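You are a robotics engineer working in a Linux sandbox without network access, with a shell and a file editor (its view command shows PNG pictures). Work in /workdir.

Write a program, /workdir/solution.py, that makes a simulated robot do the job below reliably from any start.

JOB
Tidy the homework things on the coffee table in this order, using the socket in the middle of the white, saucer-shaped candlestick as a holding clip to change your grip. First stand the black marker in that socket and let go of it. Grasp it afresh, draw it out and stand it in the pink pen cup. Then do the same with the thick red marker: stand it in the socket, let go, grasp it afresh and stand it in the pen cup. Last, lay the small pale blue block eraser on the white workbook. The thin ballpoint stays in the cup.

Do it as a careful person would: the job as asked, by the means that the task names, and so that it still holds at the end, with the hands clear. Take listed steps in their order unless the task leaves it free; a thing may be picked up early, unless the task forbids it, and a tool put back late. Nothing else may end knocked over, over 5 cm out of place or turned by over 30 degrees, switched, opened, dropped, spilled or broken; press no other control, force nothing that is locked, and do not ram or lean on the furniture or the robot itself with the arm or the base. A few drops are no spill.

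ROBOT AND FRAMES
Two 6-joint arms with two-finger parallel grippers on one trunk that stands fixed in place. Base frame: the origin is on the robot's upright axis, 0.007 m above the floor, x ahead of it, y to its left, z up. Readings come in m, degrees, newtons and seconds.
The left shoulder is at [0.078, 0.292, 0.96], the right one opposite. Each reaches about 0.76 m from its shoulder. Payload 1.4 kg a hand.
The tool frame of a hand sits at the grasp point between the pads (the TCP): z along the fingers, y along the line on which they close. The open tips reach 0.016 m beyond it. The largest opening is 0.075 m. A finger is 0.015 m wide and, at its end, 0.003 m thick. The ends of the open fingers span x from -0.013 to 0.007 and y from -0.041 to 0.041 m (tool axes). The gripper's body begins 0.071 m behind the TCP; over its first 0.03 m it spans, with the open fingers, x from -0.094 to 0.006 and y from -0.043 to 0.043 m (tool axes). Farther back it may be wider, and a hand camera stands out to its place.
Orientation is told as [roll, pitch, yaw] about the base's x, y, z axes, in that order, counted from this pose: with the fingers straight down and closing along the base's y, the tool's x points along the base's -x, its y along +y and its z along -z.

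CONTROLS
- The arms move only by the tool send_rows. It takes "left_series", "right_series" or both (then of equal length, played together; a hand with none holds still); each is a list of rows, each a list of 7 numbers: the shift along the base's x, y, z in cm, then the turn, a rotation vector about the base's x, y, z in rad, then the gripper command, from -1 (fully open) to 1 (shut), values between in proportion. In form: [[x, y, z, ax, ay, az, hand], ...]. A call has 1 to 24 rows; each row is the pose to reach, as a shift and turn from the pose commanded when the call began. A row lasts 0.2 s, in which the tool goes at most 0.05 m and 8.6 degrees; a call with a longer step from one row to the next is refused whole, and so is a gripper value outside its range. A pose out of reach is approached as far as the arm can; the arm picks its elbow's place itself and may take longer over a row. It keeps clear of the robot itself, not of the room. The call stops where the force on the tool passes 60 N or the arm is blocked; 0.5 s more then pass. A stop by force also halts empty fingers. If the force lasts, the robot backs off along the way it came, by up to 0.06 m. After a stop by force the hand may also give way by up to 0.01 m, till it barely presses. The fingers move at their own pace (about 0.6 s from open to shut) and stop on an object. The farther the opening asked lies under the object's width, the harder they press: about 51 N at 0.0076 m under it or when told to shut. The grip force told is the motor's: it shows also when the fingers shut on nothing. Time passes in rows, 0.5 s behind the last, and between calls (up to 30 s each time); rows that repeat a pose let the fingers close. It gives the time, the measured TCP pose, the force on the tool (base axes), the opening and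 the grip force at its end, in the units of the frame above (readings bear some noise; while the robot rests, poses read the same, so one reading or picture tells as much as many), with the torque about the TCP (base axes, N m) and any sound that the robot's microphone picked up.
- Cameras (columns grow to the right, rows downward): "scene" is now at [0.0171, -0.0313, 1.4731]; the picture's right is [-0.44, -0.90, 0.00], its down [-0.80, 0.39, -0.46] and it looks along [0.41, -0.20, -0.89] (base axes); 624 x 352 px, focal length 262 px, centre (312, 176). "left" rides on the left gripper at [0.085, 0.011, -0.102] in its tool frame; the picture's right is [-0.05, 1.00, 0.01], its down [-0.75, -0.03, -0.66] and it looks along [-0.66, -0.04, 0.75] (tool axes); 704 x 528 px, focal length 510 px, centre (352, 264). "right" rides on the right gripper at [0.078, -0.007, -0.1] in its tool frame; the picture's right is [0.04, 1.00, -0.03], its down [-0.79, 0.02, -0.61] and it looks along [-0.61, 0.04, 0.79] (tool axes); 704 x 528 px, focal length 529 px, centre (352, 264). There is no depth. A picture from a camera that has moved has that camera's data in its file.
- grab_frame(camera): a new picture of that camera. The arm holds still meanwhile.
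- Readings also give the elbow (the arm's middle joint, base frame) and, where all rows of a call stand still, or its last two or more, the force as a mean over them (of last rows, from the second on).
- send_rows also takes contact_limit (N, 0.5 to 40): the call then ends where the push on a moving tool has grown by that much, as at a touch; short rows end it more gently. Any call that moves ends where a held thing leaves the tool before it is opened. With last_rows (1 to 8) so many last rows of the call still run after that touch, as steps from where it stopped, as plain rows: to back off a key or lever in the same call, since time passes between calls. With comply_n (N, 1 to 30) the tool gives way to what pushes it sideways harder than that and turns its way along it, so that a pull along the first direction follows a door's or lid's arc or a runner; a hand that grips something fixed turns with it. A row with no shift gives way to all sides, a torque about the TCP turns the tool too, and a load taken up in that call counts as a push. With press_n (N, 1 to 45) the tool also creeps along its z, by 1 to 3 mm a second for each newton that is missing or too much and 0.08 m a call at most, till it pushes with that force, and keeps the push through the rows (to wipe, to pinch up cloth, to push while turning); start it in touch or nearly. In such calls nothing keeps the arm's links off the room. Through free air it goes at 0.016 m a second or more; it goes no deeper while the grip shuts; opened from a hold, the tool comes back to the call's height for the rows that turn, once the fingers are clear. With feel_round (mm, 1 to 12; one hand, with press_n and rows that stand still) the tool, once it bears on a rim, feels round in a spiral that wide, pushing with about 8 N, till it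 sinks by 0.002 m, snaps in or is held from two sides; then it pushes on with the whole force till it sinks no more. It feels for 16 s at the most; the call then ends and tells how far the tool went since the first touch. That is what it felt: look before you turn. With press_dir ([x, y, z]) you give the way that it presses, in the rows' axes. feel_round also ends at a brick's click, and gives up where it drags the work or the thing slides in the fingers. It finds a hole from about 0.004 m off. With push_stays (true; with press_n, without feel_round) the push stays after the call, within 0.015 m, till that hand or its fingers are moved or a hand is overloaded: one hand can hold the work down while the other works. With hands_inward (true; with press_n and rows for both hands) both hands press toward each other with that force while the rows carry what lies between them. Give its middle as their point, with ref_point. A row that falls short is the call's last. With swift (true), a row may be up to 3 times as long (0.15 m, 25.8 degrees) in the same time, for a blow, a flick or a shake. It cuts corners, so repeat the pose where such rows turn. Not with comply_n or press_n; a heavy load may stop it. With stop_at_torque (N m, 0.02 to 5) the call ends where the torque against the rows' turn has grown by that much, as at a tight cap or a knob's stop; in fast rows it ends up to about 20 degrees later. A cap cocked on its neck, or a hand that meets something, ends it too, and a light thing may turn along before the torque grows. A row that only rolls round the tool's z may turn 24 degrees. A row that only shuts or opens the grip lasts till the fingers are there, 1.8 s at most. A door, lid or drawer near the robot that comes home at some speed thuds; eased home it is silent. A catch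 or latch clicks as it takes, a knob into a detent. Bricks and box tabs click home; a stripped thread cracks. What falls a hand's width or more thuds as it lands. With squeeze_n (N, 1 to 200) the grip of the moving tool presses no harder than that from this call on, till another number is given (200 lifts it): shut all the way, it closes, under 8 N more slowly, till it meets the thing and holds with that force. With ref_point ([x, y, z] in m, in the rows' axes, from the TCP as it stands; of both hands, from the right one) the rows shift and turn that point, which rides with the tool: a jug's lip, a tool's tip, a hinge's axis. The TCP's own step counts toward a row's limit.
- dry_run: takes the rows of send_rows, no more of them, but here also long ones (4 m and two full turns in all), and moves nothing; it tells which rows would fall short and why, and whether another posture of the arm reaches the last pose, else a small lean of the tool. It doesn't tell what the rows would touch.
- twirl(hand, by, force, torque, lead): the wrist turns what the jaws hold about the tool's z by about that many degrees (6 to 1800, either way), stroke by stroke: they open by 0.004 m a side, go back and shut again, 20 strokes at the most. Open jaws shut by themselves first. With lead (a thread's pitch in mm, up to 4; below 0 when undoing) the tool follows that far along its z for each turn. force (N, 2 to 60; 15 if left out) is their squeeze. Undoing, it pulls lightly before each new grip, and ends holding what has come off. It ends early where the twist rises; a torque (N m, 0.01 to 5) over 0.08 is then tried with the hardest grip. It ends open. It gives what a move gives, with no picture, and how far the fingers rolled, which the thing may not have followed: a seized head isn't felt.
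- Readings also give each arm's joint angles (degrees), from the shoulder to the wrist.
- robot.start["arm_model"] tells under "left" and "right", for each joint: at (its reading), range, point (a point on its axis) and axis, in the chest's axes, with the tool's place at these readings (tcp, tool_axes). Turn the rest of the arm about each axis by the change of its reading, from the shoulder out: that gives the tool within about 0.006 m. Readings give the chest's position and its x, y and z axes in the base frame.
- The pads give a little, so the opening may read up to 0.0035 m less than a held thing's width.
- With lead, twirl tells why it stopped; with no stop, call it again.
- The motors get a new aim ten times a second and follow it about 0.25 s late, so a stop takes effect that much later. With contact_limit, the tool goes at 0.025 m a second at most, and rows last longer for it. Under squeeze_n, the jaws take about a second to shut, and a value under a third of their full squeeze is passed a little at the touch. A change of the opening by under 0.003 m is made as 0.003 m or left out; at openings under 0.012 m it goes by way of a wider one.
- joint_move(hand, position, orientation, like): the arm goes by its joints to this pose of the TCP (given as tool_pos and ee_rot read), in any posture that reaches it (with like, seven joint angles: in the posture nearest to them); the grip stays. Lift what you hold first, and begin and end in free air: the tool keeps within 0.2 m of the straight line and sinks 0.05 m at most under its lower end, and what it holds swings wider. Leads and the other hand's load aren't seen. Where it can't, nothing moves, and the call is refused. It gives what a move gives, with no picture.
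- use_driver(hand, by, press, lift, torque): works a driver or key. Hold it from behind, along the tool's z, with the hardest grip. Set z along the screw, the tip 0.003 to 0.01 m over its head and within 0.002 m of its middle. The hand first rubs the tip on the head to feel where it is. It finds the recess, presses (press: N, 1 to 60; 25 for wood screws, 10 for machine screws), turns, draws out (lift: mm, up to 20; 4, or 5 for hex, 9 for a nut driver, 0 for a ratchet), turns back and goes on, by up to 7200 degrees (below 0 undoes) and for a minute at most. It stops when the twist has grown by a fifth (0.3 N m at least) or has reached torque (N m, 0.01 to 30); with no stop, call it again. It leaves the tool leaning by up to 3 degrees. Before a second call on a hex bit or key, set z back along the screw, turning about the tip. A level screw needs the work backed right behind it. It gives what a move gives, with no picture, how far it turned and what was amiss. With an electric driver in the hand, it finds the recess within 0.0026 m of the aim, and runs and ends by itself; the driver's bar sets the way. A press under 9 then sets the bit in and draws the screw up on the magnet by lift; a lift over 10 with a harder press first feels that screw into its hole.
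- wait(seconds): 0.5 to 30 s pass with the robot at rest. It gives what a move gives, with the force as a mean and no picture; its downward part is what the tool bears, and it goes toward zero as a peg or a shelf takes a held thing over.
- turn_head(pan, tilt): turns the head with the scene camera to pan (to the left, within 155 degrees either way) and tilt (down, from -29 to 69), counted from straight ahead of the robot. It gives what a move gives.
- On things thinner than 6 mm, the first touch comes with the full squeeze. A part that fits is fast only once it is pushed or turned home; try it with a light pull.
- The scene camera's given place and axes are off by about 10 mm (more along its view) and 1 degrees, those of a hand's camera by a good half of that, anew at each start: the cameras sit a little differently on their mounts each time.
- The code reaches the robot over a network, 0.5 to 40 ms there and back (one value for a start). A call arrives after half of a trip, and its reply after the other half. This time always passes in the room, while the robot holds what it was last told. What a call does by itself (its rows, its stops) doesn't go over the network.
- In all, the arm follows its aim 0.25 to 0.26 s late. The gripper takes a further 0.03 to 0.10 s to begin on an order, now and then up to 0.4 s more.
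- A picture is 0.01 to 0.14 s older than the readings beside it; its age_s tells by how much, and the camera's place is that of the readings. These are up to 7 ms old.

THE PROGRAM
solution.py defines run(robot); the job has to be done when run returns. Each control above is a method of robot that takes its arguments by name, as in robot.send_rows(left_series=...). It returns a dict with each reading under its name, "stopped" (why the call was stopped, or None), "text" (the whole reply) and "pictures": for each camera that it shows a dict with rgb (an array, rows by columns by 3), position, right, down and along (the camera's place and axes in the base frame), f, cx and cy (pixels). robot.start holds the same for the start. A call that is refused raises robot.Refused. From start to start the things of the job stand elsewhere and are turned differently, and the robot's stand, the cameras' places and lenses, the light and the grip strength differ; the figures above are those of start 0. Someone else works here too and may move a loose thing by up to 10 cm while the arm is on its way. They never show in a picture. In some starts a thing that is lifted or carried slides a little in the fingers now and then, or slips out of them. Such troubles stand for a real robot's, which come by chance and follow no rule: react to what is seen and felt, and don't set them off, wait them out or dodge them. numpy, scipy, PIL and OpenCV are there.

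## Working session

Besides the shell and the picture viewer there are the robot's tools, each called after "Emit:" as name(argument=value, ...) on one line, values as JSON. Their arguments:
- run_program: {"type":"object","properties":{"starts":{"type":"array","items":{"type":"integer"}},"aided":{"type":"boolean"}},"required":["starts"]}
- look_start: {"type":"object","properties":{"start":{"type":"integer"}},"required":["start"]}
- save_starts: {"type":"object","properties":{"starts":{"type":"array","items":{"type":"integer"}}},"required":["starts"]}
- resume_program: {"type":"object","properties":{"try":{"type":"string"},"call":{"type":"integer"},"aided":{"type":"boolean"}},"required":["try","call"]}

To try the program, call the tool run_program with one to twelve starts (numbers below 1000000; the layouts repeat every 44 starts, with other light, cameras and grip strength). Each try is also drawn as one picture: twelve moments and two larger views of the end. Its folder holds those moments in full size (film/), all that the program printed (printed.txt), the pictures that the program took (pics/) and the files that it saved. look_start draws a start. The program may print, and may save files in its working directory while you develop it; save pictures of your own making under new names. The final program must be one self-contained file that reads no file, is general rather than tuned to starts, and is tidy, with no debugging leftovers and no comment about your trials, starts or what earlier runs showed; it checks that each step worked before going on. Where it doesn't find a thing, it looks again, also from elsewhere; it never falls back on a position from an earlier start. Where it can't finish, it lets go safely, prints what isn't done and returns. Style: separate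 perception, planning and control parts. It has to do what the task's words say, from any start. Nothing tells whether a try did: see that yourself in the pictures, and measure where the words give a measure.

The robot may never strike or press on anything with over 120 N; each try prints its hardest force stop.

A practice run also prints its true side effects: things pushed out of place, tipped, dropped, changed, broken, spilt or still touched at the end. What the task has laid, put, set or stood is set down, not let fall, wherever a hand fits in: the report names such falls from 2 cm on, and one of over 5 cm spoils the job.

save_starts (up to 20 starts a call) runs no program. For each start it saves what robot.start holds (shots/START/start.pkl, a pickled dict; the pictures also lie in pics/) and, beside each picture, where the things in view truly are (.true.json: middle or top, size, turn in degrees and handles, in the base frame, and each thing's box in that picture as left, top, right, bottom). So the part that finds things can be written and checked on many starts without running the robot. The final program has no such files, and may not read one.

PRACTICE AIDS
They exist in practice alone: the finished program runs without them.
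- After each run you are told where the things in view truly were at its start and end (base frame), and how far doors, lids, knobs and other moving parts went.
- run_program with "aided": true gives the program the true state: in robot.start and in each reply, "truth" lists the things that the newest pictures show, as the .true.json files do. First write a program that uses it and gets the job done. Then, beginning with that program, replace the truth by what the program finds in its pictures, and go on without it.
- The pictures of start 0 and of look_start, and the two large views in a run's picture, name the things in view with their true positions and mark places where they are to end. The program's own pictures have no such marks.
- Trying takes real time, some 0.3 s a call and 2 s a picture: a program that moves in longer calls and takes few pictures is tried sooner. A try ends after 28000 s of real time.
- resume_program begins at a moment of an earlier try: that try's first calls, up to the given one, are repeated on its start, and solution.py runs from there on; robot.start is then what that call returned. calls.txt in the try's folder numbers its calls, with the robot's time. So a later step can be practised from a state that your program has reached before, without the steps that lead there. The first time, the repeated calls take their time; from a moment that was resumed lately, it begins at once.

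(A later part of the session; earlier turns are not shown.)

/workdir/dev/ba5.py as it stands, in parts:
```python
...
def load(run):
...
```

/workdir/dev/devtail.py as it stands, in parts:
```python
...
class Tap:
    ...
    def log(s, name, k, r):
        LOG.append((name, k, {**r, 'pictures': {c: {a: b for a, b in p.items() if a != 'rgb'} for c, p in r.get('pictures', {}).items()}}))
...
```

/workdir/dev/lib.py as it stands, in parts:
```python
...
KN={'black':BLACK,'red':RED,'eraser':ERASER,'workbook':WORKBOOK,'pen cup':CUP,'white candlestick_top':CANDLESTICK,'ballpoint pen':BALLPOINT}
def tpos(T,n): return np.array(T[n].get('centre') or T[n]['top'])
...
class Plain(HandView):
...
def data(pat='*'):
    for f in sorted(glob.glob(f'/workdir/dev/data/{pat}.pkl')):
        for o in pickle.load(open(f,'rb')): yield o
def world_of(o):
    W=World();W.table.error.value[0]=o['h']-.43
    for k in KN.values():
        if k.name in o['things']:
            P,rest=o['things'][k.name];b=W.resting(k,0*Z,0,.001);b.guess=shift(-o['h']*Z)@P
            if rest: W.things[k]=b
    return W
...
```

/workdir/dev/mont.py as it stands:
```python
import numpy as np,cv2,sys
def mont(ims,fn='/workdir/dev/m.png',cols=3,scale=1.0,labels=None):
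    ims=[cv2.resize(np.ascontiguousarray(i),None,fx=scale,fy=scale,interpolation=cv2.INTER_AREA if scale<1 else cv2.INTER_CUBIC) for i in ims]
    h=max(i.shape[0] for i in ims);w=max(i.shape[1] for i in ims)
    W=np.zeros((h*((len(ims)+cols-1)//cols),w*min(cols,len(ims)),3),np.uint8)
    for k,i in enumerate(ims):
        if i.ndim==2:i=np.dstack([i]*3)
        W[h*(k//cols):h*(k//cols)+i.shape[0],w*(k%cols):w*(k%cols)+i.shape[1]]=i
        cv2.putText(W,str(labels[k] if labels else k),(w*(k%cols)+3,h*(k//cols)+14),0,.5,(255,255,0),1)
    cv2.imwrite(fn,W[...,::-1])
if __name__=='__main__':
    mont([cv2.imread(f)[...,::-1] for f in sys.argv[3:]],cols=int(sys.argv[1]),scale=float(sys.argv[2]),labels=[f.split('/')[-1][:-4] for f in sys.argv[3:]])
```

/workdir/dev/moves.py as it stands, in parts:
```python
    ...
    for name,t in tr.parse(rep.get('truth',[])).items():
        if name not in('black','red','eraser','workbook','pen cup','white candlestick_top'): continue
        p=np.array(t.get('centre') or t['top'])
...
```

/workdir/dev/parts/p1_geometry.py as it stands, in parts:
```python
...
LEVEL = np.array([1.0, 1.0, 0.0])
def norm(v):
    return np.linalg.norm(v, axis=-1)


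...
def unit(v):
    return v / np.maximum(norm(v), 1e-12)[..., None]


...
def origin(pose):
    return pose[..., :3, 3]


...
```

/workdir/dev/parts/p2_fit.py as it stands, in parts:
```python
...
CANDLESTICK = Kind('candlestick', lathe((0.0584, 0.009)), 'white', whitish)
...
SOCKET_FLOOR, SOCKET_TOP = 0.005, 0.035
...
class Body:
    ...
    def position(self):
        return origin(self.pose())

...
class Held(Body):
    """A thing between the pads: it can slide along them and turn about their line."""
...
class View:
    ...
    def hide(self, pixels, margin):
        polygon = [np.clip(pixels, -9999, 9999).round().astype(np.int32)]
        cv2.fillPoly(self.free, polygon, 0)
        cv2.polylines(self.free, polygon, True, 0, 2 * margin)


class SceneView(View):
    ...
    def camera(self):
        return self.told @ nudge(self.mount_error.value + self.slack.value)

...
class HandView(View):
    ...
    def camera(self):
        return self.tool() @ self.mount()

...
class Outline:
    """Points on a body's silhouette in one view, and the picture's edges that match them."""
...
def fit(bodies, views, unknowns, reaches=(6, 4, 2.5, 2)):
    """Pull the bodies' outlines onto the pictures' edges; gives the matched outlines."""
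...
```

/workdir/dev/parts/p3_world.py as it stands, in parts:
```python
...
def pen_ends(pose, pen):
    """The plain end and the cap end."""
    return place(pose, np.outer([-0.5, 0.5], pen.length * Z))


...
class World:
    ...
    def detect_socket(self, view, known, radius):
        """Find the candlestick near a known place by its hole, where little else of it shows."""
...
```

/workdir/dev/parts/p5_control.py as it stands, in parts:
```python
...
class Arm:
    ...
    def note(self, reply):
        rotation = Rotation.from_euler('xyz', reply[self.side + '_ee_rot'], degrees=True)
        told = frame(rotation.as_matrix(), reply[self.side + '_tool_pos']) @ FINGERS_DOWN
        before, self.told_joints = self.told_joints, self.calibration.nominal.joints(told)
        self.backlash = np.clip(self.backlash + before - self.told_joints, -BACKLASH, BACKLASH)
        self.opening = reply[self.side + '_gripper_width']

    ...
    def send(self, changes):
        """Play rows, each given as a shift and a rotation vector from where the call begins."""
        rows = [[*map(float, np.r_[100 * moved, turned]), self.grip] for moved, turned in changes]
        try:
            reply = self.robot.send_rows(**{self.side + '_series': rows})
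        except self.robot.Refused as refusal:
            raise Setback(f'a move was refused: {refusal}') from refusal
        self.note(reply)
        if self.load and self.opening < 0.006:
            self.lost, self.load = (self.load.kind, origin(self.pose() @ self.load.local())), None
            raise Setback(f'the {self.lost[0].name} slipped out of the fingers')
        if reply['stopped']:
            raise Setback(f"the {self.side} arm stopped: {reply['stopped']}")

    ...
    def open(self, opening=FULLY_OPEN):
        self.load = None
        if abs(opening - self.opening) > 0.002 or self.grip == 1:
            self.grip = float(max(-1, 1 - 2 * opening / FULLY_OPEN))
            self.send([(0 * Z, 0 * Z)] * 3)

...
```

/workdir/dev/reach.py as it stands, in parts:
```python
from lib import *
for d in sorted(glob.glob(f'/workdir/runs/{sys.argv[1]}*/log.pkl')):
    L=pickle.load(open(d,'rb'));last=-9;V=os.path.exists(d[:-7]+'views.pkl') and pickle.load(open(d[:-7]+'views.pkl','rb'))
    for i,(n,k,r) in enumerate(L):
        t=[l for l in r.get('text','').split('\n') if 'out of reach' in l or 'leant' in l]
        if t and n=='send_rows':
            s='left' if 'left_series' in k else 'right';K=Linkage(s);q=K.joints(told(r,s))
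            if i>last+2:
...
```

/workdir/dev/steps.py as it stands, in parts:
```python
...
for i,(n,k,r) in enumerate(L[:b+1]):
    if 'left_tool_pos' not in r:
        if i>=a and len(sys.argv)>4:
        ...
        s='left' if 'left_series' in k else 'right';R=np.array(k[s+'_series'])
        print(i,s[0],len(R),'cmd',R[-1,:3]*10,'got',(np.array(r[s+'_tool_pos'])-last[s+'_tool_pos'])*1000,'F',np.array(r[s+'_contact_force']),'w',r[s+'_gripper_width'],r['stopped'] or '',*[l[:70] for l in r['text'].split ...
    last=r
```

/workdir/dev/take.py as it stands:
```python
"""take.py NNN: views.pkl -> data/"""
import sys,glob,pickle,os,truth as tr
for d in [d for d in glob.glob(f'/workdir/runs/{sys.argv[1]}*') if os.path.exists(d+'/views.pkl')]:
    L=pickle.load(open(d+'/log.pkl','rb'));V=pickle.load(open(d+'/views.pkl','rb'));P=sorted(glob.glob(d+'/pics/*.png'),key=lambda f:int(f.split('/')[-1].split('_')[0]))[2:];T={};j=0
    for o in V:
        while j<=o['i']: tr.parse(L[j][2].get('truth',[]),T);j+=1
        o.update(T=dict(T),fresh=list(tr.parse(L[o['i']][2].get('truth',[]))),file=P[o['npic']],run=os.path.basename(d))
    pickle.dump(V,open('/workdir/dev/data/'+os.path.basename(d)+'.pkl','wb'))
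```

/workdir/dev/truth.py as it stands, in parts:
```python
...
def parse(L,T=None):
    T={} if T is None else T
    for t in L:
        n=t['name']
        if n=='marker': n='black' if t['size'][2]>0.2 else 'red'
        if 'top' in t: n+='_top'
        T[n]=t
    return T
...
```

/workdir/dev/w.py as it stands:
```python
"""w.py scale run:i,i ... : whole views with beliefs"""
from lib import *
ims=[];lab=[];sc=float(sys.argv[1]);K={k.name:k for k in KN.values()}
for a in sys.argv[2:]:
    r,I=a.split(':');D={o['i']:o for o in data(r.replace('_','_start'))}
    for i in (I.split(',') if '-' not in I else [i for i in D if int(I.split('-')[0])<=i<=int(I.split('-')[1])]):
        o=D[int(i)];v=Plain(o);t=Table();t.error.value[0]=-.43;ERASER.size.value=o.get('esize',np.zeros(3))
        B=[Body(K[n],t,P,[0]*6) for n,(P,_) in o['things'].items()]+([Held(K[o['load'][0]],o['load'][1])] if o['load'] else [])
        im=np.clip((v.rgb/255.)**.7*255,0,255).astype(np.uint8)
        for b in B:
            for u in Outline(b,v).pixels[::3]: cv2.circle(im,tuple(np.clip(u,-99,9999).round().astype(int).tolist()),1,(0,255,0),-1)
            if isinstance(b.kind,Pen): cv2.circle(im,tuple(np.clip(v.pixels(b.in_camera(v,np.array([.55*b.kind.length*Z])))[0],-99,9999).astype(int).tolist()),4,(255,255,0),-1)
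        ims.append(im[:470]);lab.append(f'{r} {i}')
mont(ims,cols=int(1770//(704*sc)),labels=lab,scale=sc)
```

Emit:
run_program(starts=[1,3,5,6,7,12,13,14,15,17,18,19], aided=true)

```text
start 1: the program ran to its end; ended at 623 s after 403 calls; force stops 0; side effects: none; picture: runs/016_start1/film.png
truly, at the start (base frame, m): marker middle [0.292, -0.146, 0.448], turned -84.0 degrees; white candlestick top [0.416, 0.093, 0.446], turned 16.0 degrees; marker middle [0.277, -0.124, 0.448], turned -84.0 degrees; eraser middle [0.321, 0.049, 0.453], turned -20.0 degrees; workbook middle [0.541, -0.413, 0.448], turned 17.0 degrees; ballpoint pen middle [0.43, -0.046, 0.527], turned -11.0 degrees; pen cup middle [0.427, -0.066, 0.503], turned -11.0 degrees; enamel candlestick middle [0.428, 0.097, 0.458], turned 16.0 degrees; coffee table middle [0.436, -0.039, 0.221], turned -86.0 degrees
truly, at the end (base frame, m): marker middle [0.413, -0.039, 0.552], turned -22.0 degrees; white candlestick top [0.431, 0.099, 0.446], turned 16.0 degrees; marker middle [0.437, -0.067, 0.537], turned 55.0 degrees; eraser middle [0.543, -0.413, 0.467], turned -93.0 degrees; workbook middle [0.541, -0.413, 0.448], turned 17.0 degrees
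Trying again: the black marker did not go into the socket.
Trying again: the black marker did not go into the socket.
Trying again: the black marker did not go into the socket.
Trying again: the right arm has no clear way.

start 3: the program ran to its end; ended at 337 s after 240 calls; force stops 0; side effects: none; picture: runs/016_start3/film.png
truly, at the start (base frame, m): marker middle [0.298, -0.235, 0.438], turned -94.0 degrees; white candlestick top [0.48, -0.031, 0.436], turned 114.0 degrees; marker middle [0.287, -0.211, 0.438], turned -94.0 degrees; eraser middle [0.341, -0.133, 0.444], turned -115.0 degrees; workbook middle [0.402, -0.484, 0.438], turned -14.0 degrees; ballpoint pen middle [0.494, -0.168, 0.518], turned -138.0 degrees; pen cup middle [0.48, -0.154, 0.494], turned -137.0 degrees; enamel candlestick middle [0.475, -0.019, 0.448], turned 114.0 degrees; coffee table middle [0.456, -0.155, 0.215], turned -95.0 degrees
truly, at the end (base frame, m): marker middle [0.469, -0.182, 0.542], turned 24.0 degrees; white candlestick top [0.485, -0.029, 0.436], turned 116.0 degrees; marker middle [0.491, -0.151, 0.527], turned 0.0 degrees; eraser middle [0.403, -0.485, 0.458], turned 176.0 degrees; workbook middle [0.402, -0.484, 0.438], turned -14.0 degrees

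start 5: the program ran to its end; ended at 492 s after 309 calls; force stops 0; side effects: none; picture: runs/016_start5/film.png
truly, at the start (base frame, m): marker middle [0.325, 0.062, 0.429], turned -88.0 degrees; white candlestick top [0.457, 0.294, 0.427], turned 2.0 degrees; marker middle [0.323, 0.038, 0.429], turned -88.0 degrees; eraser middle [0.354, 0.241, 0.434], turned -16.0 degrees; workbook middle [0.49, -0.188, 0.428], turned -149.0 degrees; ballpoint pen middle [0.503, 0.137, 0.508], turned -88.0 degrees; pen cup middle [0.484, 0.135, 0.484], turned -88.0 degrees; enamel candlestick middle [0.469, 0.294, 0.439], turned 2.0 degrees; coffee table middle [0.471, 0.154, 0.211], turned -89.0 degrees; glass middle [0.617, 0.527, 0.486], turned -88.0 degrees
truly, at the end (base frame, m): marker middle [0.481, 0.12, 0.533], turned -93.0 degrees; white candlestick top [0.458, 0.294, 0.427], turned 3.0 degrees; marker middle [0.494, 0.159, 0.518], turned -159.0 degrees; eraser middle [0.492, -0.186, 0.448], turned 41.0 degrees; workbook middle [0.49, -0.188, 0.428], turned -149.0 degrees
Trying again: the fingers did not get down beside the black marker.

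start 6: the program ran to its end; ended at 498 s after 315 calls; force stops 0; side effects: none; picture: runs/016_start6/film.png
truly, at the start (base frame, m): marker middle [0.316, -0.034, 0.455], turned -90.0 degrees; white candlestick top [0.472, 0.246, 0.453], turned 0.0 degrees; marker middle [0.311, 0.036, 0.455], turned -90.0 degrees; eraser middle [0.385, 0.084, 0.461], turned -73.0 degrees; workbook middle [0.577, -0.269, 0.455], turned 173.0 degrees; enamel candlestick middle [0.484, 0.246, 0.465], turned 0.0 degrees; ballpoint pen middle [0.518, 0.095, 0.534], turned -40.0 degrees; pen cup middle [0.506, 0.079, 0.51], turned -39.0 degrees; coffee table middle [0.48, 0.106, 0.223], turned -91.0 degrees; glass middle [0.651, 0.497, 0.513], turned -90.0 degrees
truly, at the end (base frame, m): marker middle [0.527, 0.063, 0.552], turned 177.0 degrees; white candlestick top [0.479, 0.243, 0.453], turned 1.0 degrees; eraser middle [0.579, -0.27, 0.475], turned -117.0 degrees; workbook middle [0.577, -0.269, 0.455], turned 173.0 degrees; round speaker pairing button middle [0.181, -0.813, 0.476], slid to -0.0 (shut 0.0, open 0.002)
truly, parts that move: round speaker pairing button slides from 0 (shut) to 2 (open) mm: -0 at the start, -0 to -0 on the way, -0 at the end
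Trying again: the black marker did not go into the socket.
Trying again: the black marker did not go into the socket.
Trying again: the red marker did not go down to the bottom of the cup.

start 7: the program ran to its end; ended at 630 s after 399 calls; force stops 0; side effects: none; picture: runs/016_start7/film.png
truly, at the start (base frame, m): marker middle [0.247, -0.076, 0.418], turned -92.0 degrees; white candlestick top [0.393, 0.144, 0.416], turned -2.0 degrees; marker middle [0.243, -0.101, 0.418], turned -92.0 degrees; workbook middle [0.424, -0.359, 0.418], turned -8.0 degrees; ballpoint pen middle [0.425, -0.032, 0.498], turned -83.0 degrees; enamel candlestick middle [0.406, 0.144, 0.428], turned -2.0 degrees; pen cup middle [0.406, -0.035, 0.474], turned -82.0 degrees; coffee table middle [0.397, 0.004, 0.203], turned -93.0 degrees; glass middle [0.567, 0.361, 0.476], turned -92.0 degrees
truly, at the end (base frame, m): marker middle [0.406, -0.046, 0.522], turned -20.0 degrees; white candlestick top [0.38, 0.145, 0.416], turned -3.0 degrees; marker middle [0.404, -0.026, 0.507], turned 24.0 degrees; eraser middle [0.416, -0.364, 0.438], turned 141.0 degrees; workbook middle [0.424, -0.359, 0.418], turned -8.0 degrees
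Trying again: the black marker did not go down to the bottom of the cup.
Trying again: the red marker did not go into the socket.
Trying again: the workbook is not seen where it was.

start 12: the program ran to its end; ended at 481 s after 293 calls; force stops 0; side effects: none; picture: runs/016_start12/film.png
truly, at the start (base frame, m): marker middle [0.332, -0.032, 0.43], turned -84.0 degrees; white candlestick top [0.45, 0.21, 0.428], turned 6.0 degrees; marker middle [0.331, -0.056, 0.43], turned -84.0 degrees; eraser middle [0.27, 0.144, 0.436], turned 57.0 degrees; workbook middle [0.587, -0.269, 0.43], turned -15.0 degrees; enamel candlestick middle [0.463, 0.211, 0.44], turned 6.0 degrees; pen cup middle [0.474, 0.036, 0.485], turned 73.0 degrees; coffee table middle [0.473, 0.071, 0.209], turned -85.0 degrees; glass middle [0.597, 0.458, 0.488], turned -84.0 degrees
truly, at the end (base frame, m): marker middle [0.473, 0.047, 0.534], turned -160.0 degrees; white candlestick top [0.448, 0.209, 0.428], turned 6.0 degrees; marker middle [0.47, 0.025, 0.519], turned 26.0 degrees; eraser middle [0.591, -0.267, 0.45], turned -105.0 degrees; workbook middle [0.588, -0.269, 0.43], turned -15.0 degrees

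start 13: the program ran to its end; ended at 356 s after 200 calls; force stops 0; side effects: none; picture: runs/016_start13/film.png
truly, at the start (base frame, m): marker middle [0.562, 0.018, 0.449], turned 87.0 degrees; white candlestick top [0.381, -0.23, 0.447], turned -132.0 degrees; pen cup top [0.391, -0.08, 0.445], turned 128.0 degrees; marker middle [0.563, -0.052, 0.449], turned 87.0 degrees; eraser middle [0.574, -0.199, 0.454], turned 5.0 degrees; workbook middle [0.381, 0.268, 0.448], turned 6.0 degrees; ballpoint pen middle [0.376, -0.093, 0.528], turned 127.0 degrees; pen cup middle [0.391, -0.08, 0.504], turned 128.0 degrees; enamel candlestick middle [0.372, -0.24, 0.459], turned -132.0 degrees; coffee table middle [0.389, -0.112, 0.217], turned 85.0 degrees
truly, at the end (base frame, m): marker middle [0.38, -0.072, 0.553], turned 4.0 degrees; white candlestick top [0.381, -0.23, 0.447], turned -132.0 degrees; marker middle [0.563, -0.052, 0.449], turned 87.0 degrees; eraser middle [0.574, -0.199, 0.454], turned 5.0 degrees; workbook middle [0.381, 0.268, 0.448], turned 6.0 degrees
Trying again: the fingers did not shut on the black marker.
Trying again: the right arm has no clear way.
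Trying again: the right arm has no clear way.
Trying again: the right arm has no clear way.
Trying again: the right arm has no clear way.
Trying again: the right arm has no clear way.
Trying again: the right arm has no clear way.
Not done, as the right arm has no clear way: stand the red marker in the cup; lay the eraser on the workbook.

start 14: the program ran to its end; ended at 448 s after 288 calls; force stops 0; side effects: none; picture: runs/016_start14/film.png
truly, at the start (base frame, m): marker middle [0.373, -0.021, 0.446], turned -96.0 degrees; white candlestick top [0.54, 0.192, 0.444], turned -6.0 degrees; marker middle [0.363, 0.002, 0.446], turned -96.0 degrees; eraser middle [0.418, 0.163, 0.451], turned -81.0 degrees; workbook middle [0.601, -0.212, 0.445], turned 94.0 degrees; enamel candlestick middle [0.552, 0.191, 0.456], turned -6.0 degrees; pen cup middle [0.544, 0.016, 0.501], turned 129.0 degrees; glass middle [0.737, 0.407, 0.503], turned -96.0 degrees; coffee table middle [0.533, 0.052, 0.223], turned -98.0 degrees
truly, at the end (base frame, m): marker middle [0.515, 0.017, 0.549], turned 44.0 degrees; white candlestick top [0.54, 0.193, 0.444], turned -6.0 degrees; pen cup top [0.544, 0.016, 0.442], turned 129.0 degrees; marker middle [0.549, 0.024, 0.535], turned 155.0 degrees; eraser middle [0.605, -0.21, 0.465], turned -76.0 degrees; workbook middle [0.601, -0.212, 0.445], turned 94.0 degrees

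start 15: the program ran to its end; ended at 470 s after 298 calls; force stops 0; side effects: none; picture: runs/016_start15/film.png
truly, at the start (base frame, m): marker middle [0.317, 0.121, 0.432], turned -95.0 degrees; white candlestick top [0.475, 0.333, 0.43], turned -5.0 degrees; marker middle [0.311, 0.096, 0.432], turned -95.0 degrees; eraser middle [0.315, 0.303, 0.438], turned 179.0 degrees; workbook middle [0.532, -0.05, 0.431], turned -89.0 degrees; ballpoint pen middle [0.502, 0.171, 0.511], turned -95.0 degrees; pen cup middle [0.482, 0.172, 0.487], turned -95.0 degrees; enamel candlestick middle [0.487, 0.332, 0.442], turned -5.0 degrees; coffee table middle [0.472, 0.193, 0.216], turned -96.0 degrees; glass middle [0.661, 0.541, 0.489], turned -95.0 degrees
truly, at the end (base frame, m): marker middle [0.504, 0.154, 0.535], turned -1.0 degrees; white candlestick top [0.473, 0.333, 0.43], turned -5.0 degrees; marker middle [0.482, 0.185, 0.521], turned 46.0 degrees; eraser middle [0.512, 0.006, 0.452], turned 61.0 degrees; workbook middle [0.533, -0.051, 0.431], turned -89.0 degrees
Trying again: the eraser is not to be found.
Trying again: the eraser is not to be found.
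Trying again: the eraser is not seen where it was.

start 17: the program ran to its end; ended at 593 s after 359 calls; force stops 0; side effects: none; picture: runs/016_start17/film.png
truly, at the start (base frame, m): marker middle [0.271, -0.114, 0.433], turned -94.0 degrees; white candlestick top [0.427, 0.103, 0.43], turned -4.0 degrees; marker middle [0.266, -0.138, 0.433], turned -94.0 degrees; eraser middle [0.29, -0.009, 0.438], turned -13.0 degrees; workbook middle [0.465, -0.359, 0.432], turned 18.0 degrees; ballpoint pen middle [0.419, -0.027, 0.512], turned 71.0 degrees; pen cup middle [0.438, -0.032, 0.488], turned 72.0 degrees; enamel candlestick middle [0.44, 0.102, 0.443], turned -4.0 degrees; coffee table middle [0.426, -0.037, 0.214], turned -95.0 degrees; glass middle [0.612, 0.318, 0.49], turned -94.0 degrees
truly, at the end (base frame, m): marker middle [0.462, -0.019, 0.533], turned -118.0 degrees; white candlestick top [0.429, 0.101, 0.43], turned -3.0 degrees; marker middle [0.42, -0.048, 0.521], turned -127.0 degrees; eraser middle [0.463, -0.358, 0.452], turned -52.0 degrees; workbook middle [0.465, -0.359, 0.432], turned 18.0 degrees
Trying again: the black marker slipped out of the fingers.
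Trying again: the red marker slipped out of the fingers.

start 18: the program ran to its end; ended at 402 s after 260 calls; force stops 0; side effects: none; picture: runs/016_start18/film.png
truly, at the start (base frame, m): marker middle [0.397, -0.055, 0.437], turned -90.0 degrees; white candlestick top [0.544, 0.175, 0.435], turned 0.0 degrees; marker middle [0.385, -0.032, 0.437], turned -90.0 degrees; eraser middle [0.347, 0.036, 0.442], turned -177.0 degrees; workbook middle [0.657, -0.333, 0.437], turned -85.0 degrees; ballpoint pen middle [0.565, -0.002, 0.516], turned -128.0 degrees; pen cup middle [0.549, 0.01, 0.492], turned -127.0 degrees; enamel candlestick middle [0.556, 0.175, 0.447], turned 0.0 degrees; coffee table middle [0.551, 0.035, 0.211], turned -92.0 degrees
truly, at the end (base frame, m): marker middle [0.545, -0.002, 0.541], turned 140.0 degrees; white candlestick top [0.544, 0.175, 0.435], turned 0.0 degrees; marker middle [0.541, 0.033, 0.525], turned 136.0 degrees; eraser middle [0.615, -0.341, 0.456], turned 106.0 degrees; workbook middle [0.663, -0.334, 0.437], turned -84.0 degrees

start 19: the program ran to its end; ended at 387 s after 257 calls; force stops 0; side effects: none; picture: runs/016_start19/film.png
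truly, at the start (base frame, m): marker middle [0.284, 0.011, 0.451], turned -89.0 degrees; white candlestick top [0.434, 0.292, 0.449], turned 1.0 degrees; marker middle [0.278, 0.08, 0.451], turned -89.0 degrees; eraser middle [0.268, 0.136, 0.456], turned -25.0 degrees; workbook middle [0.406, -0.169, 0.451], turned -159.0 degrees; enamel candlestick middle [0.446, 0.292, 0.461], turned 1.0 degrees; ballpoint pen middle [0.477, 0.133, 0.531], turned -90.0 degrees; pen cup middle [0.457, 0.132, 0.507], turned -89.0 degrees; coffee table middle [0.445, 0.152, 0.223], turned -91.0 degrees; glass middle [0.607, 0.539, 0.509], turned -89.0 degrees
truly, at the end (base frame, m): marker middle [0.458, 0.12, 0.555], turned 165.0 degrees; white candlestick top [0.433, 0.291, 0.449], turned 1.0 degrees; marker middle [0.454, 0.143, 0.54], turned -167.0 degrees; eraser middle [0.41, -0.166, 0.47], turned -68.0 degrees; workbook middle [0.406, -0.169, 0.451], turned -159.0 degrees; glass middle [0.607, 0.539, 0.509], turned -89.0 degrees
```

```bash
cd /workdir/dev && export OMP_NUM_THREADS=1; cat ../runs/016*/use.txt | tr '\n' ';'; echo; python3 take.py 016; python3 ev.py 016_1 70 260; echo; python3 ev.py 016_6 40 290; echo; python3 ev.py 016_7 80 330
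```

```text
394 MB 53 s;348 MB 36 s;364 MB 60 s;335 MB 34 s;381 MB 36 s;369 MB 48 s;337 MB 30 s;366 MB 30 s;344 MB 27 s;364 MB 39 s;370 MB 40 s;377 MB 56 s;
74 advance_marker(black) !! the right arm has no clear way; 76 plan_pick(black)>0.0041 right; 82 td(right)>-0.0014; 87 grasp(right black:0.46); 92 mh(black:0.00) 0.21 t1; 95 mh(black:0.00) 0.20 t3; 98 mh(black:0.00) 0.19 t2; 100 td(right lean6)>0.0075; 112 mh(black:0.19) 0.25 t3; 115 mh(black:0.19) 0.22 t4; 118 mh(black:0.19) 0.19 t3; 120 td(right lean6)>0.0048; 131 mh(black:0.19) 0.23 t5; 134 mh(black:0.19) 0.21 t3; 137 mh(black:0.19) 0.30 t3; 139 td(right lean6)>-0.0385; 147 td(right)>-0.0160; 158 plan_pick(black)>0.0077 right; 165 td(right)>-0.0017; 170 grasp(right black:0.64); 175 mh(black:0.00) 0.42 t1; 178 mh(black:0.00) 0.44 t0; 181 mh(black:0.00) 0.45 t1; 189 td(right lean0)>0.0088; 207 ds(black cs) 0.65 t1; 207 plan_regrasp(black)>0.0112 left; 213 grasp(left black:0.67); 220 mh(black:0.00) 0.64 t3; 223 td(left lean3)>0.0010; 251 ds(black cup) 0.76 t10; 251 ds(bp cup) 0.81; 253 plan_pick(red)>-0.0418 left; 253 plan_relay(red)>0.0113 right; 259 td(right)>-0.0016; 

47 ds(bp cup) 0.77; 51 plan_pick(black)>0.0118 left; 57 td(left)>-0.0045; 61 grasp(left black:0.47); 66 mh(black:0.00) 0.58 t1; 69 mh(black:0.00) 0.48 t3; 73 mh(black:0.00) 0.56 t1; 74 td(left lean0)>0.0076; 85 mh(black:0.56) 0.57 t1; 88 mh(black:0.56) 0.58 t1; 92 td(left lean0)>0.0100; 106 mh(black:0.58) 0.56 t1; 109 mh(black:0.58) 0.57 t2; 112 mh(black:0.58) 0.58 t1; 121 td(left lean0)>0.0040; 135 ds(black cs) 0.68 t1; 135 plan_regrasp(black)>0.0119 left; 141 grasp(left black:0.71); 148 mh(black:0.00) 0.59 t4; 150 td(left lean4)>-0.0071; 174 ds(black cup) 0.67 t24; 174 ds(bp cup) 0.63; 176 plan_pick(red)>0.0120 left; 182 td(left)>-0.0032; 186 grasp(left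 red:0.59); 191 mh(red:0.00) 0.61 t0; 194 mh(red:0.00) 0.56 t2; 197 mh(red:0.00) 0.58 t0; 205 td(left lean0)>0.0004; 217 ds(red cs) 0.74 t0; 217 plan_regrasp(red)>0.0119 left; 223 grasp(left red:0.76); 230 mh(red:0.00) 0.45 t3; 232 td(left lean3)>-0.1268; 238 ds(black cup) 0.71 t24; 238 ds(bp cup) 0.65; 240 mh(red:0.45) 0.46 t3; 242 td(left lean3)>0.0024; 269 ds(black cup) 0.71 t24; 269 ds(red cup) 0.70 t16; 269 ds(bp cup) 0.70; 277 plan_pick(eraser)>0.0103 right; 286 td(right)>inf; 289 grasp(right eraser:0.00); 

91 plan_pick(black)>0.0097 right; 97 td(right)>-0.0020; 102 grasp(right black:0.50); 106 mh(black:0.00) 0.59 t0; 112 mh(black:0.00) 0.63 t0; 120 td(right lean0)>0.0092; 138 ds(black cs) 0.57 t0; 138 plan_regrasp(black)>0.0119 left; 144 grasp(left black:0.57); 151 mh(black:0.00) 0.52 t3; 153 td(left lean3)>-0.1280; 160 ds(bp cup) 0.73; 162 mh(black:0.52) 0.61 t2; 164 td(left lean3)>-0.0022; 189 ds(black cup) 0.67 t0; 189 ds(bp cup) 0.73; 192 plan_pick(red)>-0.1204 left; 192 plan_relay(red)>0.0100 right; 198 td(right)>-0.0001; 203 grasp(right red:0.42); 207 td(right)>-0.0000; 220 plan_pick(red)>0.0080 left; 228 td(left)>-0.0016; 233 grasp(left red:0.61); 238 mh(red:0.00) 0.62 t0; 241 mh(red:0.00) 0.50 t0; 244 mh(red:0.00) 0.51 t1; 245 td(left lean0)>0.0085; 257 mh(red:0.51) 0.56 t1; 260 mh(red:0.51) 0.48 t1; 263 mh(red:0.51) 0.51 t0; 271 td(left lean0)>0.0071; 286 ds(red cs)>None t0; 288 ds(red cs) 0.53 t0; 288 plan_regrasp(red)>0.0119 left; 295 grasp(left red:0.51); 302 mh(red:0.00) 0.59 t3; 304 td(left lean3)>-0.0012; 330 ds(black cup) 0.67 t0; 330 ds(red cup) 0.69 t0; 330 ds(bp cup) 0.56; 
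```

```bash
cd /workdir/dev && export OMP_NUM_THREADS=1 && cat > st.py <<'EOF'
"""st.py RUN a b [pen]: compact steps; pen's middle relative to the socket (or cup)"""
import pickle,sys,numpy as np,truth as tr
L=pickle.load(open('/workdir/runs/'+sys.argv[1].replace('_','_start')+'/log.pkl','rb'));a,b=map(int,sys.argv[2:4]);T={}
f=lambda v,d=0:','.join('%.*f'%(d,x) for x in v).replace('-0,','0,')
for i,(n,k,r) in enumerate(L[:b+1]):
    tr.parse(r.get('truth',[]),T)
    if 'left_tool_pos' not in r: continue
    if i>=a and n=='send_rows':
        s='left' if 'left_series' in k else 'right';R=np.array(k[s+'_series']);x=''
        if len(sys.argv)>4:
            t=T[sys.argv[4]];h=T['pen cup']['centre']-np.r_[0,0,.0585] if len(sys.argv)>5 else T['white candlestick_top']['top'];x='| '+f((np.array(t['centre'])-h-[0,0,t['size'][2]/2])*1e3)+' t%.0f'%t.get('tilt',0)
        print(i,'c',f(R[-1,:3]*10),'g',f((np.array(r[s+'_tool_pos'])-last[s+'_tool_pos'])*1000,1),'F',f(r[s+'_contact_force']),x,r['stopped'] or '','REACH'*('out of reach' in r['text']),*([r[s+'_gripper_width']] if abs(r[s+'_gripper_width']-last[s+'_gripper_width'])>.0004 else []),*[l[:90] for l in r['text'].split('\n') if 'sound' in l or 'thud' in l or 'left the' in l])
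    last=r
EOF
python3 st.py 016_6 72 83 black; echo; python3 st.py 016_7 246 254 red; echo; python3 st.py 016_7 150 157 black cup;  echo; python3 st.py 016_6 229 235 red cup; python3 w.py .62 016_6:69,73,230 016_7:244,151 016_1:76,92,98
```

```text
72 c 5,4,-3 g 3.4,2.9,-4.1 F -2,2,4 | -2,-6,47 t1  
74 c -3,-3,-6 g -2.4,-1.0,-9.0 F -1,3,4 | -3,-4,38 t1  
75 c 1,0,-3 g 0.9,-0.3,-1.9 F -1,2,3 | -2,-4,36 t1  
76 c 0,0,-3 g 0.6,0.1,-2.7 F 0,1,2 | -2,-5,33 t1  
77 c 0,0,-3 g -0.6,0.1,-4.1 F -2,2,4 | -2,-5,29 t1  
78 c 0,0,-3 g 1.4,-0.8,-1.7 F -1,3,4 | -1,-6,28 t1  
79 c 0,0,-3 g 0.4,-0.1,-2.6 F 0,2,4 | 0,-6,25 t1  
80 c 0,0,-3 g 0.6,-0.5,-0.1 F -2,3,5 | 1,-6,25 t1  
81 c 7,1,48 g 1.4,4.1,39.0 F 2,-3,-4 | 0,-4,63 t1  
82 c -25,20,56 g -27.0,20.5,52.5 F 1,-1,-2 | -28,5,128 t59  

246 c 0,0,-3 g 1.0,-0.2,-2.2 F -5,-1,4 | -3,0,40 t0  
247 c 0,0,-3 g 0.0,0.1,-3.4 F -6,-1,4 | -3,0,37 t0  
248 c 0,0,-3 g 0.2,0.0,-2.9 F -5,0,4 | -4,0,34 t0  
249 c 0,0,-3 g 0.3,0.5,-3.0 F -9,-2,7 | -4,0,31 t0  
250 c 0,0,-3 g -0.8,-0.8,-2.6 F -6,0,4 | -5,0,29 t0  
251 c 0,0,-3 g 0.7,-0.1,-2.5 F -5,-1,4 | -5,0,26 t1  
252 c 0,0,-3 g 0.4,-0.7,0.2 F -7,-1,4 | -5,-1,26 t1  
253 c 8,0,47 g -1.2,-0.4,36.9 F 4,1,-4 | -1,-1,62 t1  
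254 c 103,48,39 g 102.8,45.5,37.1 F 3,0,-3 | 101,58,94 t22  

150 c 14,-211,84 g 16.7,-210.2,93.8 F -8,12,2 | 6,-23,149 t3  
152 c 5,6,-15 g 5.1,4.2,-14.2 F -5,6,1 | 5,-20,135 t4  
153 c -1,-7,0 g -1.2,-4.2,-4.4 F -2,4,-1 | 7,-23,130 t3  
154 c 0,1,-9 g 1.8,-2.0,-2.6 F 0,-1,1 | 9,-26,127 t2  
155 c 5,2,47 g -0.3,6.3,31.1 F -1,0,-1 | 6,-21,157 t3  
156 c -24,145,-11 g -23.1,142.6,-6.1 F 8,-5,-3 | -12,106,154 t6  
157 c 0,0,0 g -0.3,0.2,-0.3 F 4,-3,-2 | -12,106,154 t6  

229 c 42,-141,85 g 45.3,-141.5,99.5 F 1,-1,2 | 11,24,154 t3  
231 c -3,-4,-13 g -3.8,-2.1,-17.6 F -5,4,1 | 7,24,136 t2  
232 c -1,-3,3 g -4.4,0.2,-6.9 F -4,2,-0 | 2,24,128 t2  
233 c 1,-1,-9 g 2.2,-2.0,-0.4 F -4,3,0 | 5,23,129 t2  
234 c 3,5,44 g -1.0,4.4,32.8 F 0,0,-2 | 2,23,160 t2  
235 c 7,-121,-35 g 12.6,-124.5,-21.4 F -3,3,2 | 26,-82,132 t7  
```

View /workdir/dev/m.png

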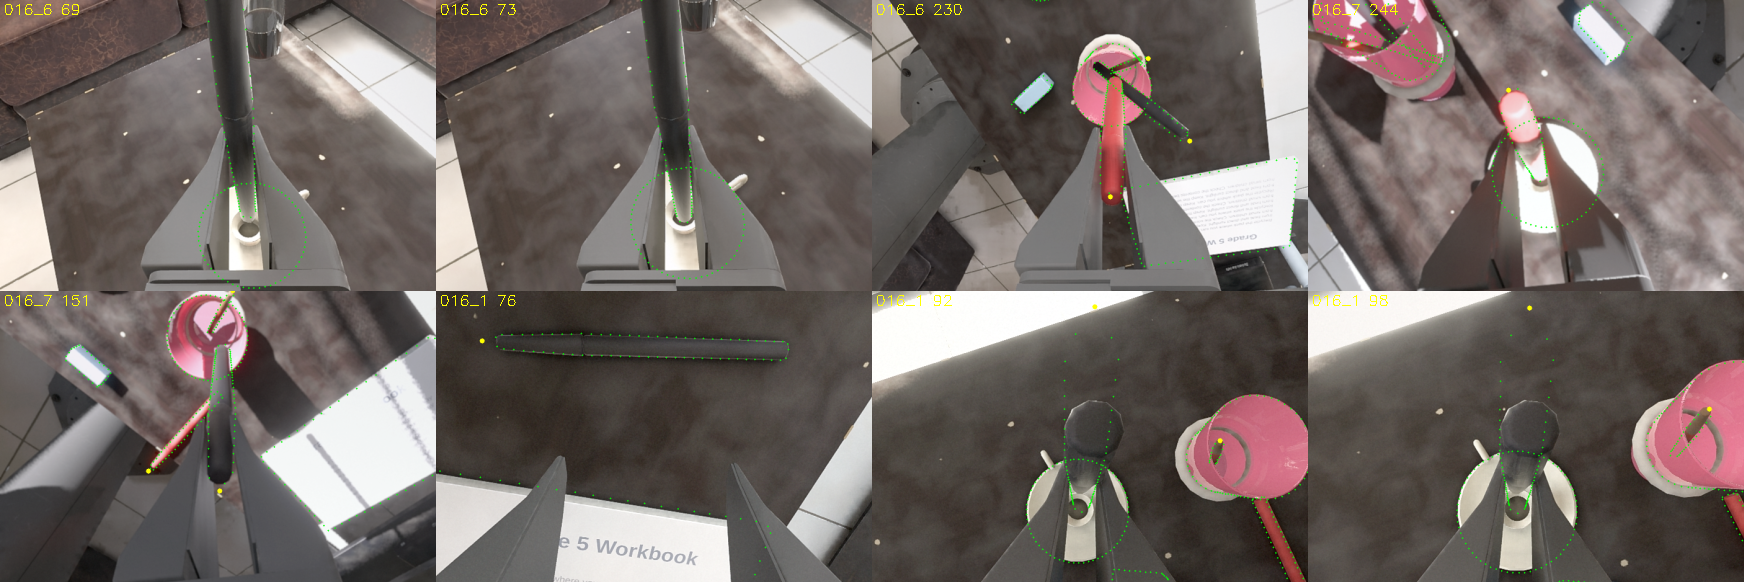

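```bash
cd /workdir/dev && export OMP_NUM_THREADS=1 && cat > s5.py <<'EOF'
from lib import *
last=None
for o in data('01[346]*'):
    if not o['load'] or o['load'][0]=='eraser': continue
    W=world_of(o);n=o['load'][0].split()[0];k=KN[n];cs=W.things[CANDLESTICK];P=o['tool']@o['load'][1];e=pen_ends(P,k)[0]-cs.position()
    if norm(e*LEVEL)>.03 or e[2]>.13: continue
    v=Plain(o);L=Held(k,o['load'][1]);v.hide(Outline(L,v).pixels,3);f=W.detect_socket(v,cs,.016)
    if not f: continue
    a=f.position();f.error.sigma[2]=.03;f.error.sigma[:2]=.03;fit([f],[v],[f.error],(6,4,3,2,2));ol=Outline(f,v)
    tm=tpos(o['T'],n)-tpos(o['T'],'white candlestick_top');bm=origin(P)-a-SOCKET_FLOOR*Z;d=tm-bm;ray=unit(a+.03*Z-origin(v.camera()));h=unit(ray*LEVEL)
    if last!=(o['run'],n): print(f"\n{o['run'][1:3]}{o['run'][9:]:2s} {n[0]} ray{np.degrees(np.arccos(-ray[2])):.0f}",end=' ');c=0
    last=o['run'],n;c+=1
    if c<4: print('| v%.1f true%+.0f saucer%+.0f along%+.0f side%+.0f'%(ol.visible.mean(),d[2]*1e3,(a-f.position())[2]*1e3,d@h*1e3,d@np.cross(Z,h)*1e3),end=' ')
print(o['T']['black'])
EOF
python3 s5.py
```

```text
130  b ray10 | v0.1 true-4 saucer+9 along-5 side-1 | v0.2 true+6 saucer+0 along-3 side+0 | v0.3 true+8 saucer+1 along-3 side-0 
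130  r ray13 | v0.3 true+3 saucer-0 along-3 side-1 | v0.3 true+1 saucer+0 along-4 side-0 | v0.3 true+5 saucer+0 along-3 side-1 
1316 b ray9 | v0.1 true+1 saucer-1 along-0 side-0 | v0.1 true+0 saucer+3 along-1 side+0 | v0.1 true+1 saucer+1 along-3 side+1 
1316 r ray8 | v0.2 true+1 saucer+3 along+2 side+0 | v0.3 true+1 saucer+2 along+1 side+1 | v0.3 true+1 saucer+2 along+1 side+0 
132  b ray10 | v0.1 true+2 saucer+0 along-1 side-1 | v0.1 true+2 saucer-0 along-2 side-0 | v0.2 true+2 saucer-1 along-2 side-0 
134  b ray9 | v0.1 true+5 saucer+1 along-2 side+1 | v0.2 true+3 saucer+2 along-2 side+0 | v0.2 true+3 saucer+2 along-3 side+1 
141  b ray3 | v0.4 true+6 saucer+2 along-1 side+0 | v0.5 true+6 saucer+2 along+1 side-1 | v0.5 true+5 saucer+2 along+1 side+0 
1410 b ray8 | v0.1 true+1 saucer-1 along+1 side-1 | v0.2 true+1 saucer-0 along+0 side-1 | v0.3 true-4 saucer-1 along+1 side-1 
1410 r ray8 | v0.1 true+4 saucer-0 along+2 side+0 | v0.2 true+1 saucer+0 along+1 side-2 | v0.3 true+1 saucer-0 along+1 side-1 
1411 b ray10 | v0.2 true+4 saucer-0 along-0 side-3 | v0.3 true+0 saucer+0 along+0 side-3 | v0.3 true+1 saucer-0 along+1 side-3 
1411 r ray9 | v0.3 true+3 saucer-0 along-0 side-3 | v0.4 true+3 saucer-0 along+1 side-2 | v0.4 true+1 saucer+0 along-0 side-3 
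142  b ray10 | v0.1 true+2 saucer-0 along-2 side-0 | v0.1 true+0 saucer-1 along-2 side-0 | v0.2 true+1 saucer+1 along-3 side-0 
142  r ray10 | v0.1 true+2 saucer+0 along+1 side-0 | v0.3 true+0 saucer+1 along-0 side-0 
144  b ray8 | v0.1 true-0 saucer-0 along+1 side+1 | v0.2 true-3 saucer+1 along+0 side+1 | v0.2 true-2 saucer-0 along+0 side+1 
144  r ray10 | v0.1 true+6 saucer+1 along-3 side+0 | v0.4 true+5 saucer+1 along-2 side+0 | v0.3 true+2 saucer+1 along-2 side+1 
147  b ray11 | v0.1 true+3 saucer+2 along-0 side+1 | v0.2 true+4 saucer+3 along-1 side+1 | v0.2 true+3 saucer+3 along-1 side+1 
147  r ray8 | v0.3 true+3 saucer-0 along+2 side-2 | v0.3 true+4 saucer+0 along+2 side-2 | v0.3 true+4 saucer+0 along+1 side-2 
148  b ray11 | v0.1 true+6 saucer+1 along-1 side+0 | v0.1 true+4 saucer+0 along-2 side+0 | v0.1 true+5 saucer-0 along-4 side+0 
148  r ray9 | v0.1 true+5 saucer+0 along-3 side-0 | v0.3 true+5 saucer+0 along-2 side+0 | v0.3 true+5 saucer+1 along-2 side+1 
149  b ray13 | v0.1 true+6 saucer+20 along-4 side-0 | v0.1 true+4 saucer+2 along-5 side-0 | v0.2 true+3 saucer+2 along-5 side+1 
149  r ray12 | v0.3 true+2 saucer+1 along-1 side+0 | v0.3 true+1 saucer+1 along-1 side-0 | v0.3 true+1 saucer+1 along-1 side+1 
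161  b ray2 | v0.5 true+3 saucer+2 along-1 side-1 | v0.5 true+4 saucer+2 along+1 side-1 | v0.5 true+3 saucer+2 along-0 side-1 
161  r ray13 | v0.1 true+4 saucer+1 along-2 side-2 | v0.1 true+2 saucer+2 along-3 side+0 | v0.2 true+3 saucer+2 along-1 side+0 
1612 b ray14 | v0.0 true+3 saucer+0 along-5 side+0 | v0.0 true+3 saucer-0 along-7 side+0 | v0.0 true+3 saucer+0 along-6 side-0 
1612 r ray14 | v0.0 true+3 saucer-0 along-5 side-0 | v0.3 true+4 saucer+2 along-4 side-0 | v0.4 true+4 saucer+2 along-4 side+0 
1613 b ray9 | v0.1 true+3 saucer+0 along+1 side+0 | v0.2 true+1 saucer+0 along-0 side+0 | v0.3 true+0 saucer+1 along+1 side-0 
1614 b ray15 | v0.2 true+6 saucer+28 along-6 side+1 
1614 r ray13 | v0.2 true+1 saucer+2 along+0 side+1 | v0.3 true+0 saucer+2 along-1 side+1 | v0.3 true+0 saucer+2 along-1 side+0 
1615 b ray9 | v0.1 true+9 saucer-0 along-3 side-0 | v0.3 true+6 saucer+1 along-2 side-0 | v0.3 true+6 saucer+1 along-3 side+0 
1615 r ray7 | v0.3 true+2 saucer+1 along-2 side-1 | v0.5 true+4 saucer+1 along-2 side-0 | v0.6 true+5 saucer+1 along-3 side-1 
1617 b ray17 | v0.3 true+1 saucer+1 along+1 side-1 
1617 r ray11 | v0.3 true-1 saucer+0 along+1 side-1 | v0.4 true-2 saucer+0 along+2 side+0 | v0.4 true-1 saucer+0 along+2 side-0 
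1618 b ray10 | v0.1 true+2 saucer+1 along-1 side+0 | v0.1 true+1 saucer+0 along-2 side-0 
1618 r ray12 | v0.1 true+3 saucer-1 along-1 side-1 | v0.2 true+1 saucer+1 along-2 side-1 | v0.2 true+1 saucer+1 along-3 side-1 
1619 b ray14 | v0.0 true+2 saucer+0 along-4 side-1 | v0.0 true+2 saucer+0 along-5 side-1 | v0.0 true+2 saucer+0 along-5 side-1 
1619 r ray19 | v0.0 true+46 saucer-0 along-4 side+0 | v0.1 true+3 saucer-2 along-5 side-0 | v0.0 true+4 saucer-0 along-6 side-1 
163  b ray8 | v0.3 true+5 saucer-0 along-2 side+0 | v0.4 true+5 saucer+0 along-3 side-1 | v0.4 true+6 saucer+1 along-2 side+1 
163  r ray9 | v0.3 true+3 saucer-0 along-0 side+0 | v0.4 true+2 saucer-0 along-0 side+1 | v0.5 true+2 saucer+0 along+0 side+0 
165  b ray10 | v0.1 true+0 saucer-1 along-3 side-1 | v0.1 true+0 saucer-0 along-3 side+1 | v0.1 true+1 saucer+0 along-3 side+1 
165  r ray11 | v0.1 true+3 saucer+0 along-3 side-1 | v0.3 true+2 saucer+1 along-3 side+0 | v0.3 true+2 saucer+2 along-3 side-1 
166  b ray14 | v0.0 true+6 saucer-0 along-4 side+0 | v0.0 true+1 saucer+0 along-6 side+0 | v0.1 true+4 saucer-3 along-5 side-0 
166  r ray13 | v0.1 true+5 saucer+0 along-3 side-0 | v0.2 true+1 saucer-2 along-0 side-0 | v0.3 true+4 saucer-2 along-2 side-0 
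167  b ray9 | v0.2 true+7 saucer+2 along-1 side-1 | v0.3 true+8 saucer+2 along-2 side-0 
167  r ray6 | v0.3 true+5 saucer+0 along+0 side-1 | v0.4 true+4 saucer+0 along+0 side-0 | v0.4 true+5 saucer+0 along-0 side-0 {'name': 'marker', 'centre': [0.406, -0.046, 0.522], 'size': [0.015, 0.015, 0.215], 'yaw': -20.0, 'tilt': 0, 'foot_top_z': [0.415, 0.63]}
```

```bash
cd /workdir/dev && export OMP_NUM_THREADS=1 && python3 st.py 016_1 82 92 black; python3 ev.py 016_17 0 330; grep -h -o -i -E "[^.\\n]{0,40}(slid|slip|left the)[^.\\n]{0,50}" <(python3 -c "
import pickle,glob
for d in glob.glob('/workdir/runs/016*/log.pkl'):
  for n,k,r in pickle.load(open(d,'rb')): print(r.get('text',''))") | sort | uniq -c
```

```text
82 c -3,2,-20 g -2.7,1.0,-18.5 F -1,-1,3 | 58,-275,-106 t90  
83 c 0,0,-3 g -0.1,0.4,-3.7 F 0,-2,4 | 58,-275,-106 t90  
84 c 0,0,-3 g -0.1,0.2,-3.0 F -1,-1,3 | 58,-275,-106 t90  
85 c 0,0,-3 g 3.6,1.0,0.1 F -1,-1,6 | 58,-275,-106 t90  
86 c -1,0,-3 g 0.5,0.5,-0.9 F -3,-1,10 | 58,-275,-106 t90  
87 c 0,0,4 g 0.5,0.2,0.5 F 1,-1,1 | 58,-275,-106 t90  
88 c 0,0,0 g -0.2,0.1,0.0 F 2,0,1 | 59,-276,-106 t90   0.0125
89 c 10,-1,59 g -5.3,-4.2,48.0 F 1,1,-5 | 52,-278,-59 t89  
90 c -24,277,176 g -18.8,276.9,184.2 F -5,-10,5 | 28,-24,110 t7  
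91 c -11,13,-8 g -10.7,13.0,-7.9 F -2,-3,2 | 19,-12,102 t1  
43 ds(bp cup) 0.75; 47 plan_pick(black)>-0.0602 left; 47 plan_relay(black)>0.0085 right; 53 td(right)>-0.0006; 58 grasp(right black:0.44); 62 td(right)>-0.0001; 73 advance_marker(black) !! the black slipped out of the fingers; 75 plan_pick(black)>0.0060 left; 83 td(left)>-0.0037; 87 grasp(left black:0.54); 98 plan_pick(black)>0.0084 left; 106 td(left)>-0.0022; 110 grasp(left black:0.55); 115 detect_socket(cs:0.00 0.0160)>None; 115 mh(black:0.00) 0.39 t1; 118 mh(black:0.00) 0.39 t0; 121 detect_socket(cs:0.00 0.0030)>None; 121 mh(black:0.00) 0.43 t0; 131 td(left lean0)>-0.0004; 143 ds(black cs) 0.68 t0; 143 plan_regrasp(black)>0.0119 left; 149 grasp(left black:0.72); 156 mh(black:0.00) 0.55 t4; 158 td(left lean3)>-0.0016; 183 ds(black cup) 0.71 t20; 183 ds(bp cup) 0.66; 188 plan_pick(red)>-0.1037 left; 188 plan_relay(red)>0.0105 right; 194 td(right)>0.0006; 200 grasp(right red:0.61); 204 td(right)>0.0002; 215 advance_marker(red) !! the red slipped out of the fingers; 217 plan_pick(red)>0.0104 left; 225 td(left)>-0.0011; 230 grasp(left red:0.58); 240 plan_pick(red)>0.0112 left; 248 td(left)>0.0011; 254 grasp(left red:0.56); 259 mh(red:0.00) 0.43 t0; 262 mh(red:0.00) 0.44 t0; 265 mh(red:0.00) 0.43 t1; 273 td(left lean0)>-0.0146; 282 ds(red cs) 0.77 t1; 282 plan_regrasp(red)>0.0119 left; 288 grasp(left red:0.77); 295 mh(red:0.00) 0.58 t1; 297 td(left lean3)>-0.0018; 323 ds(black cup) 0.61 t19; 323 ds(red cup) 0.70 t15; 323 ds(bp cup)>None; 329 plan_pick(eraser)>0.0120 right; 
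      2 g left the tool; the comma
```

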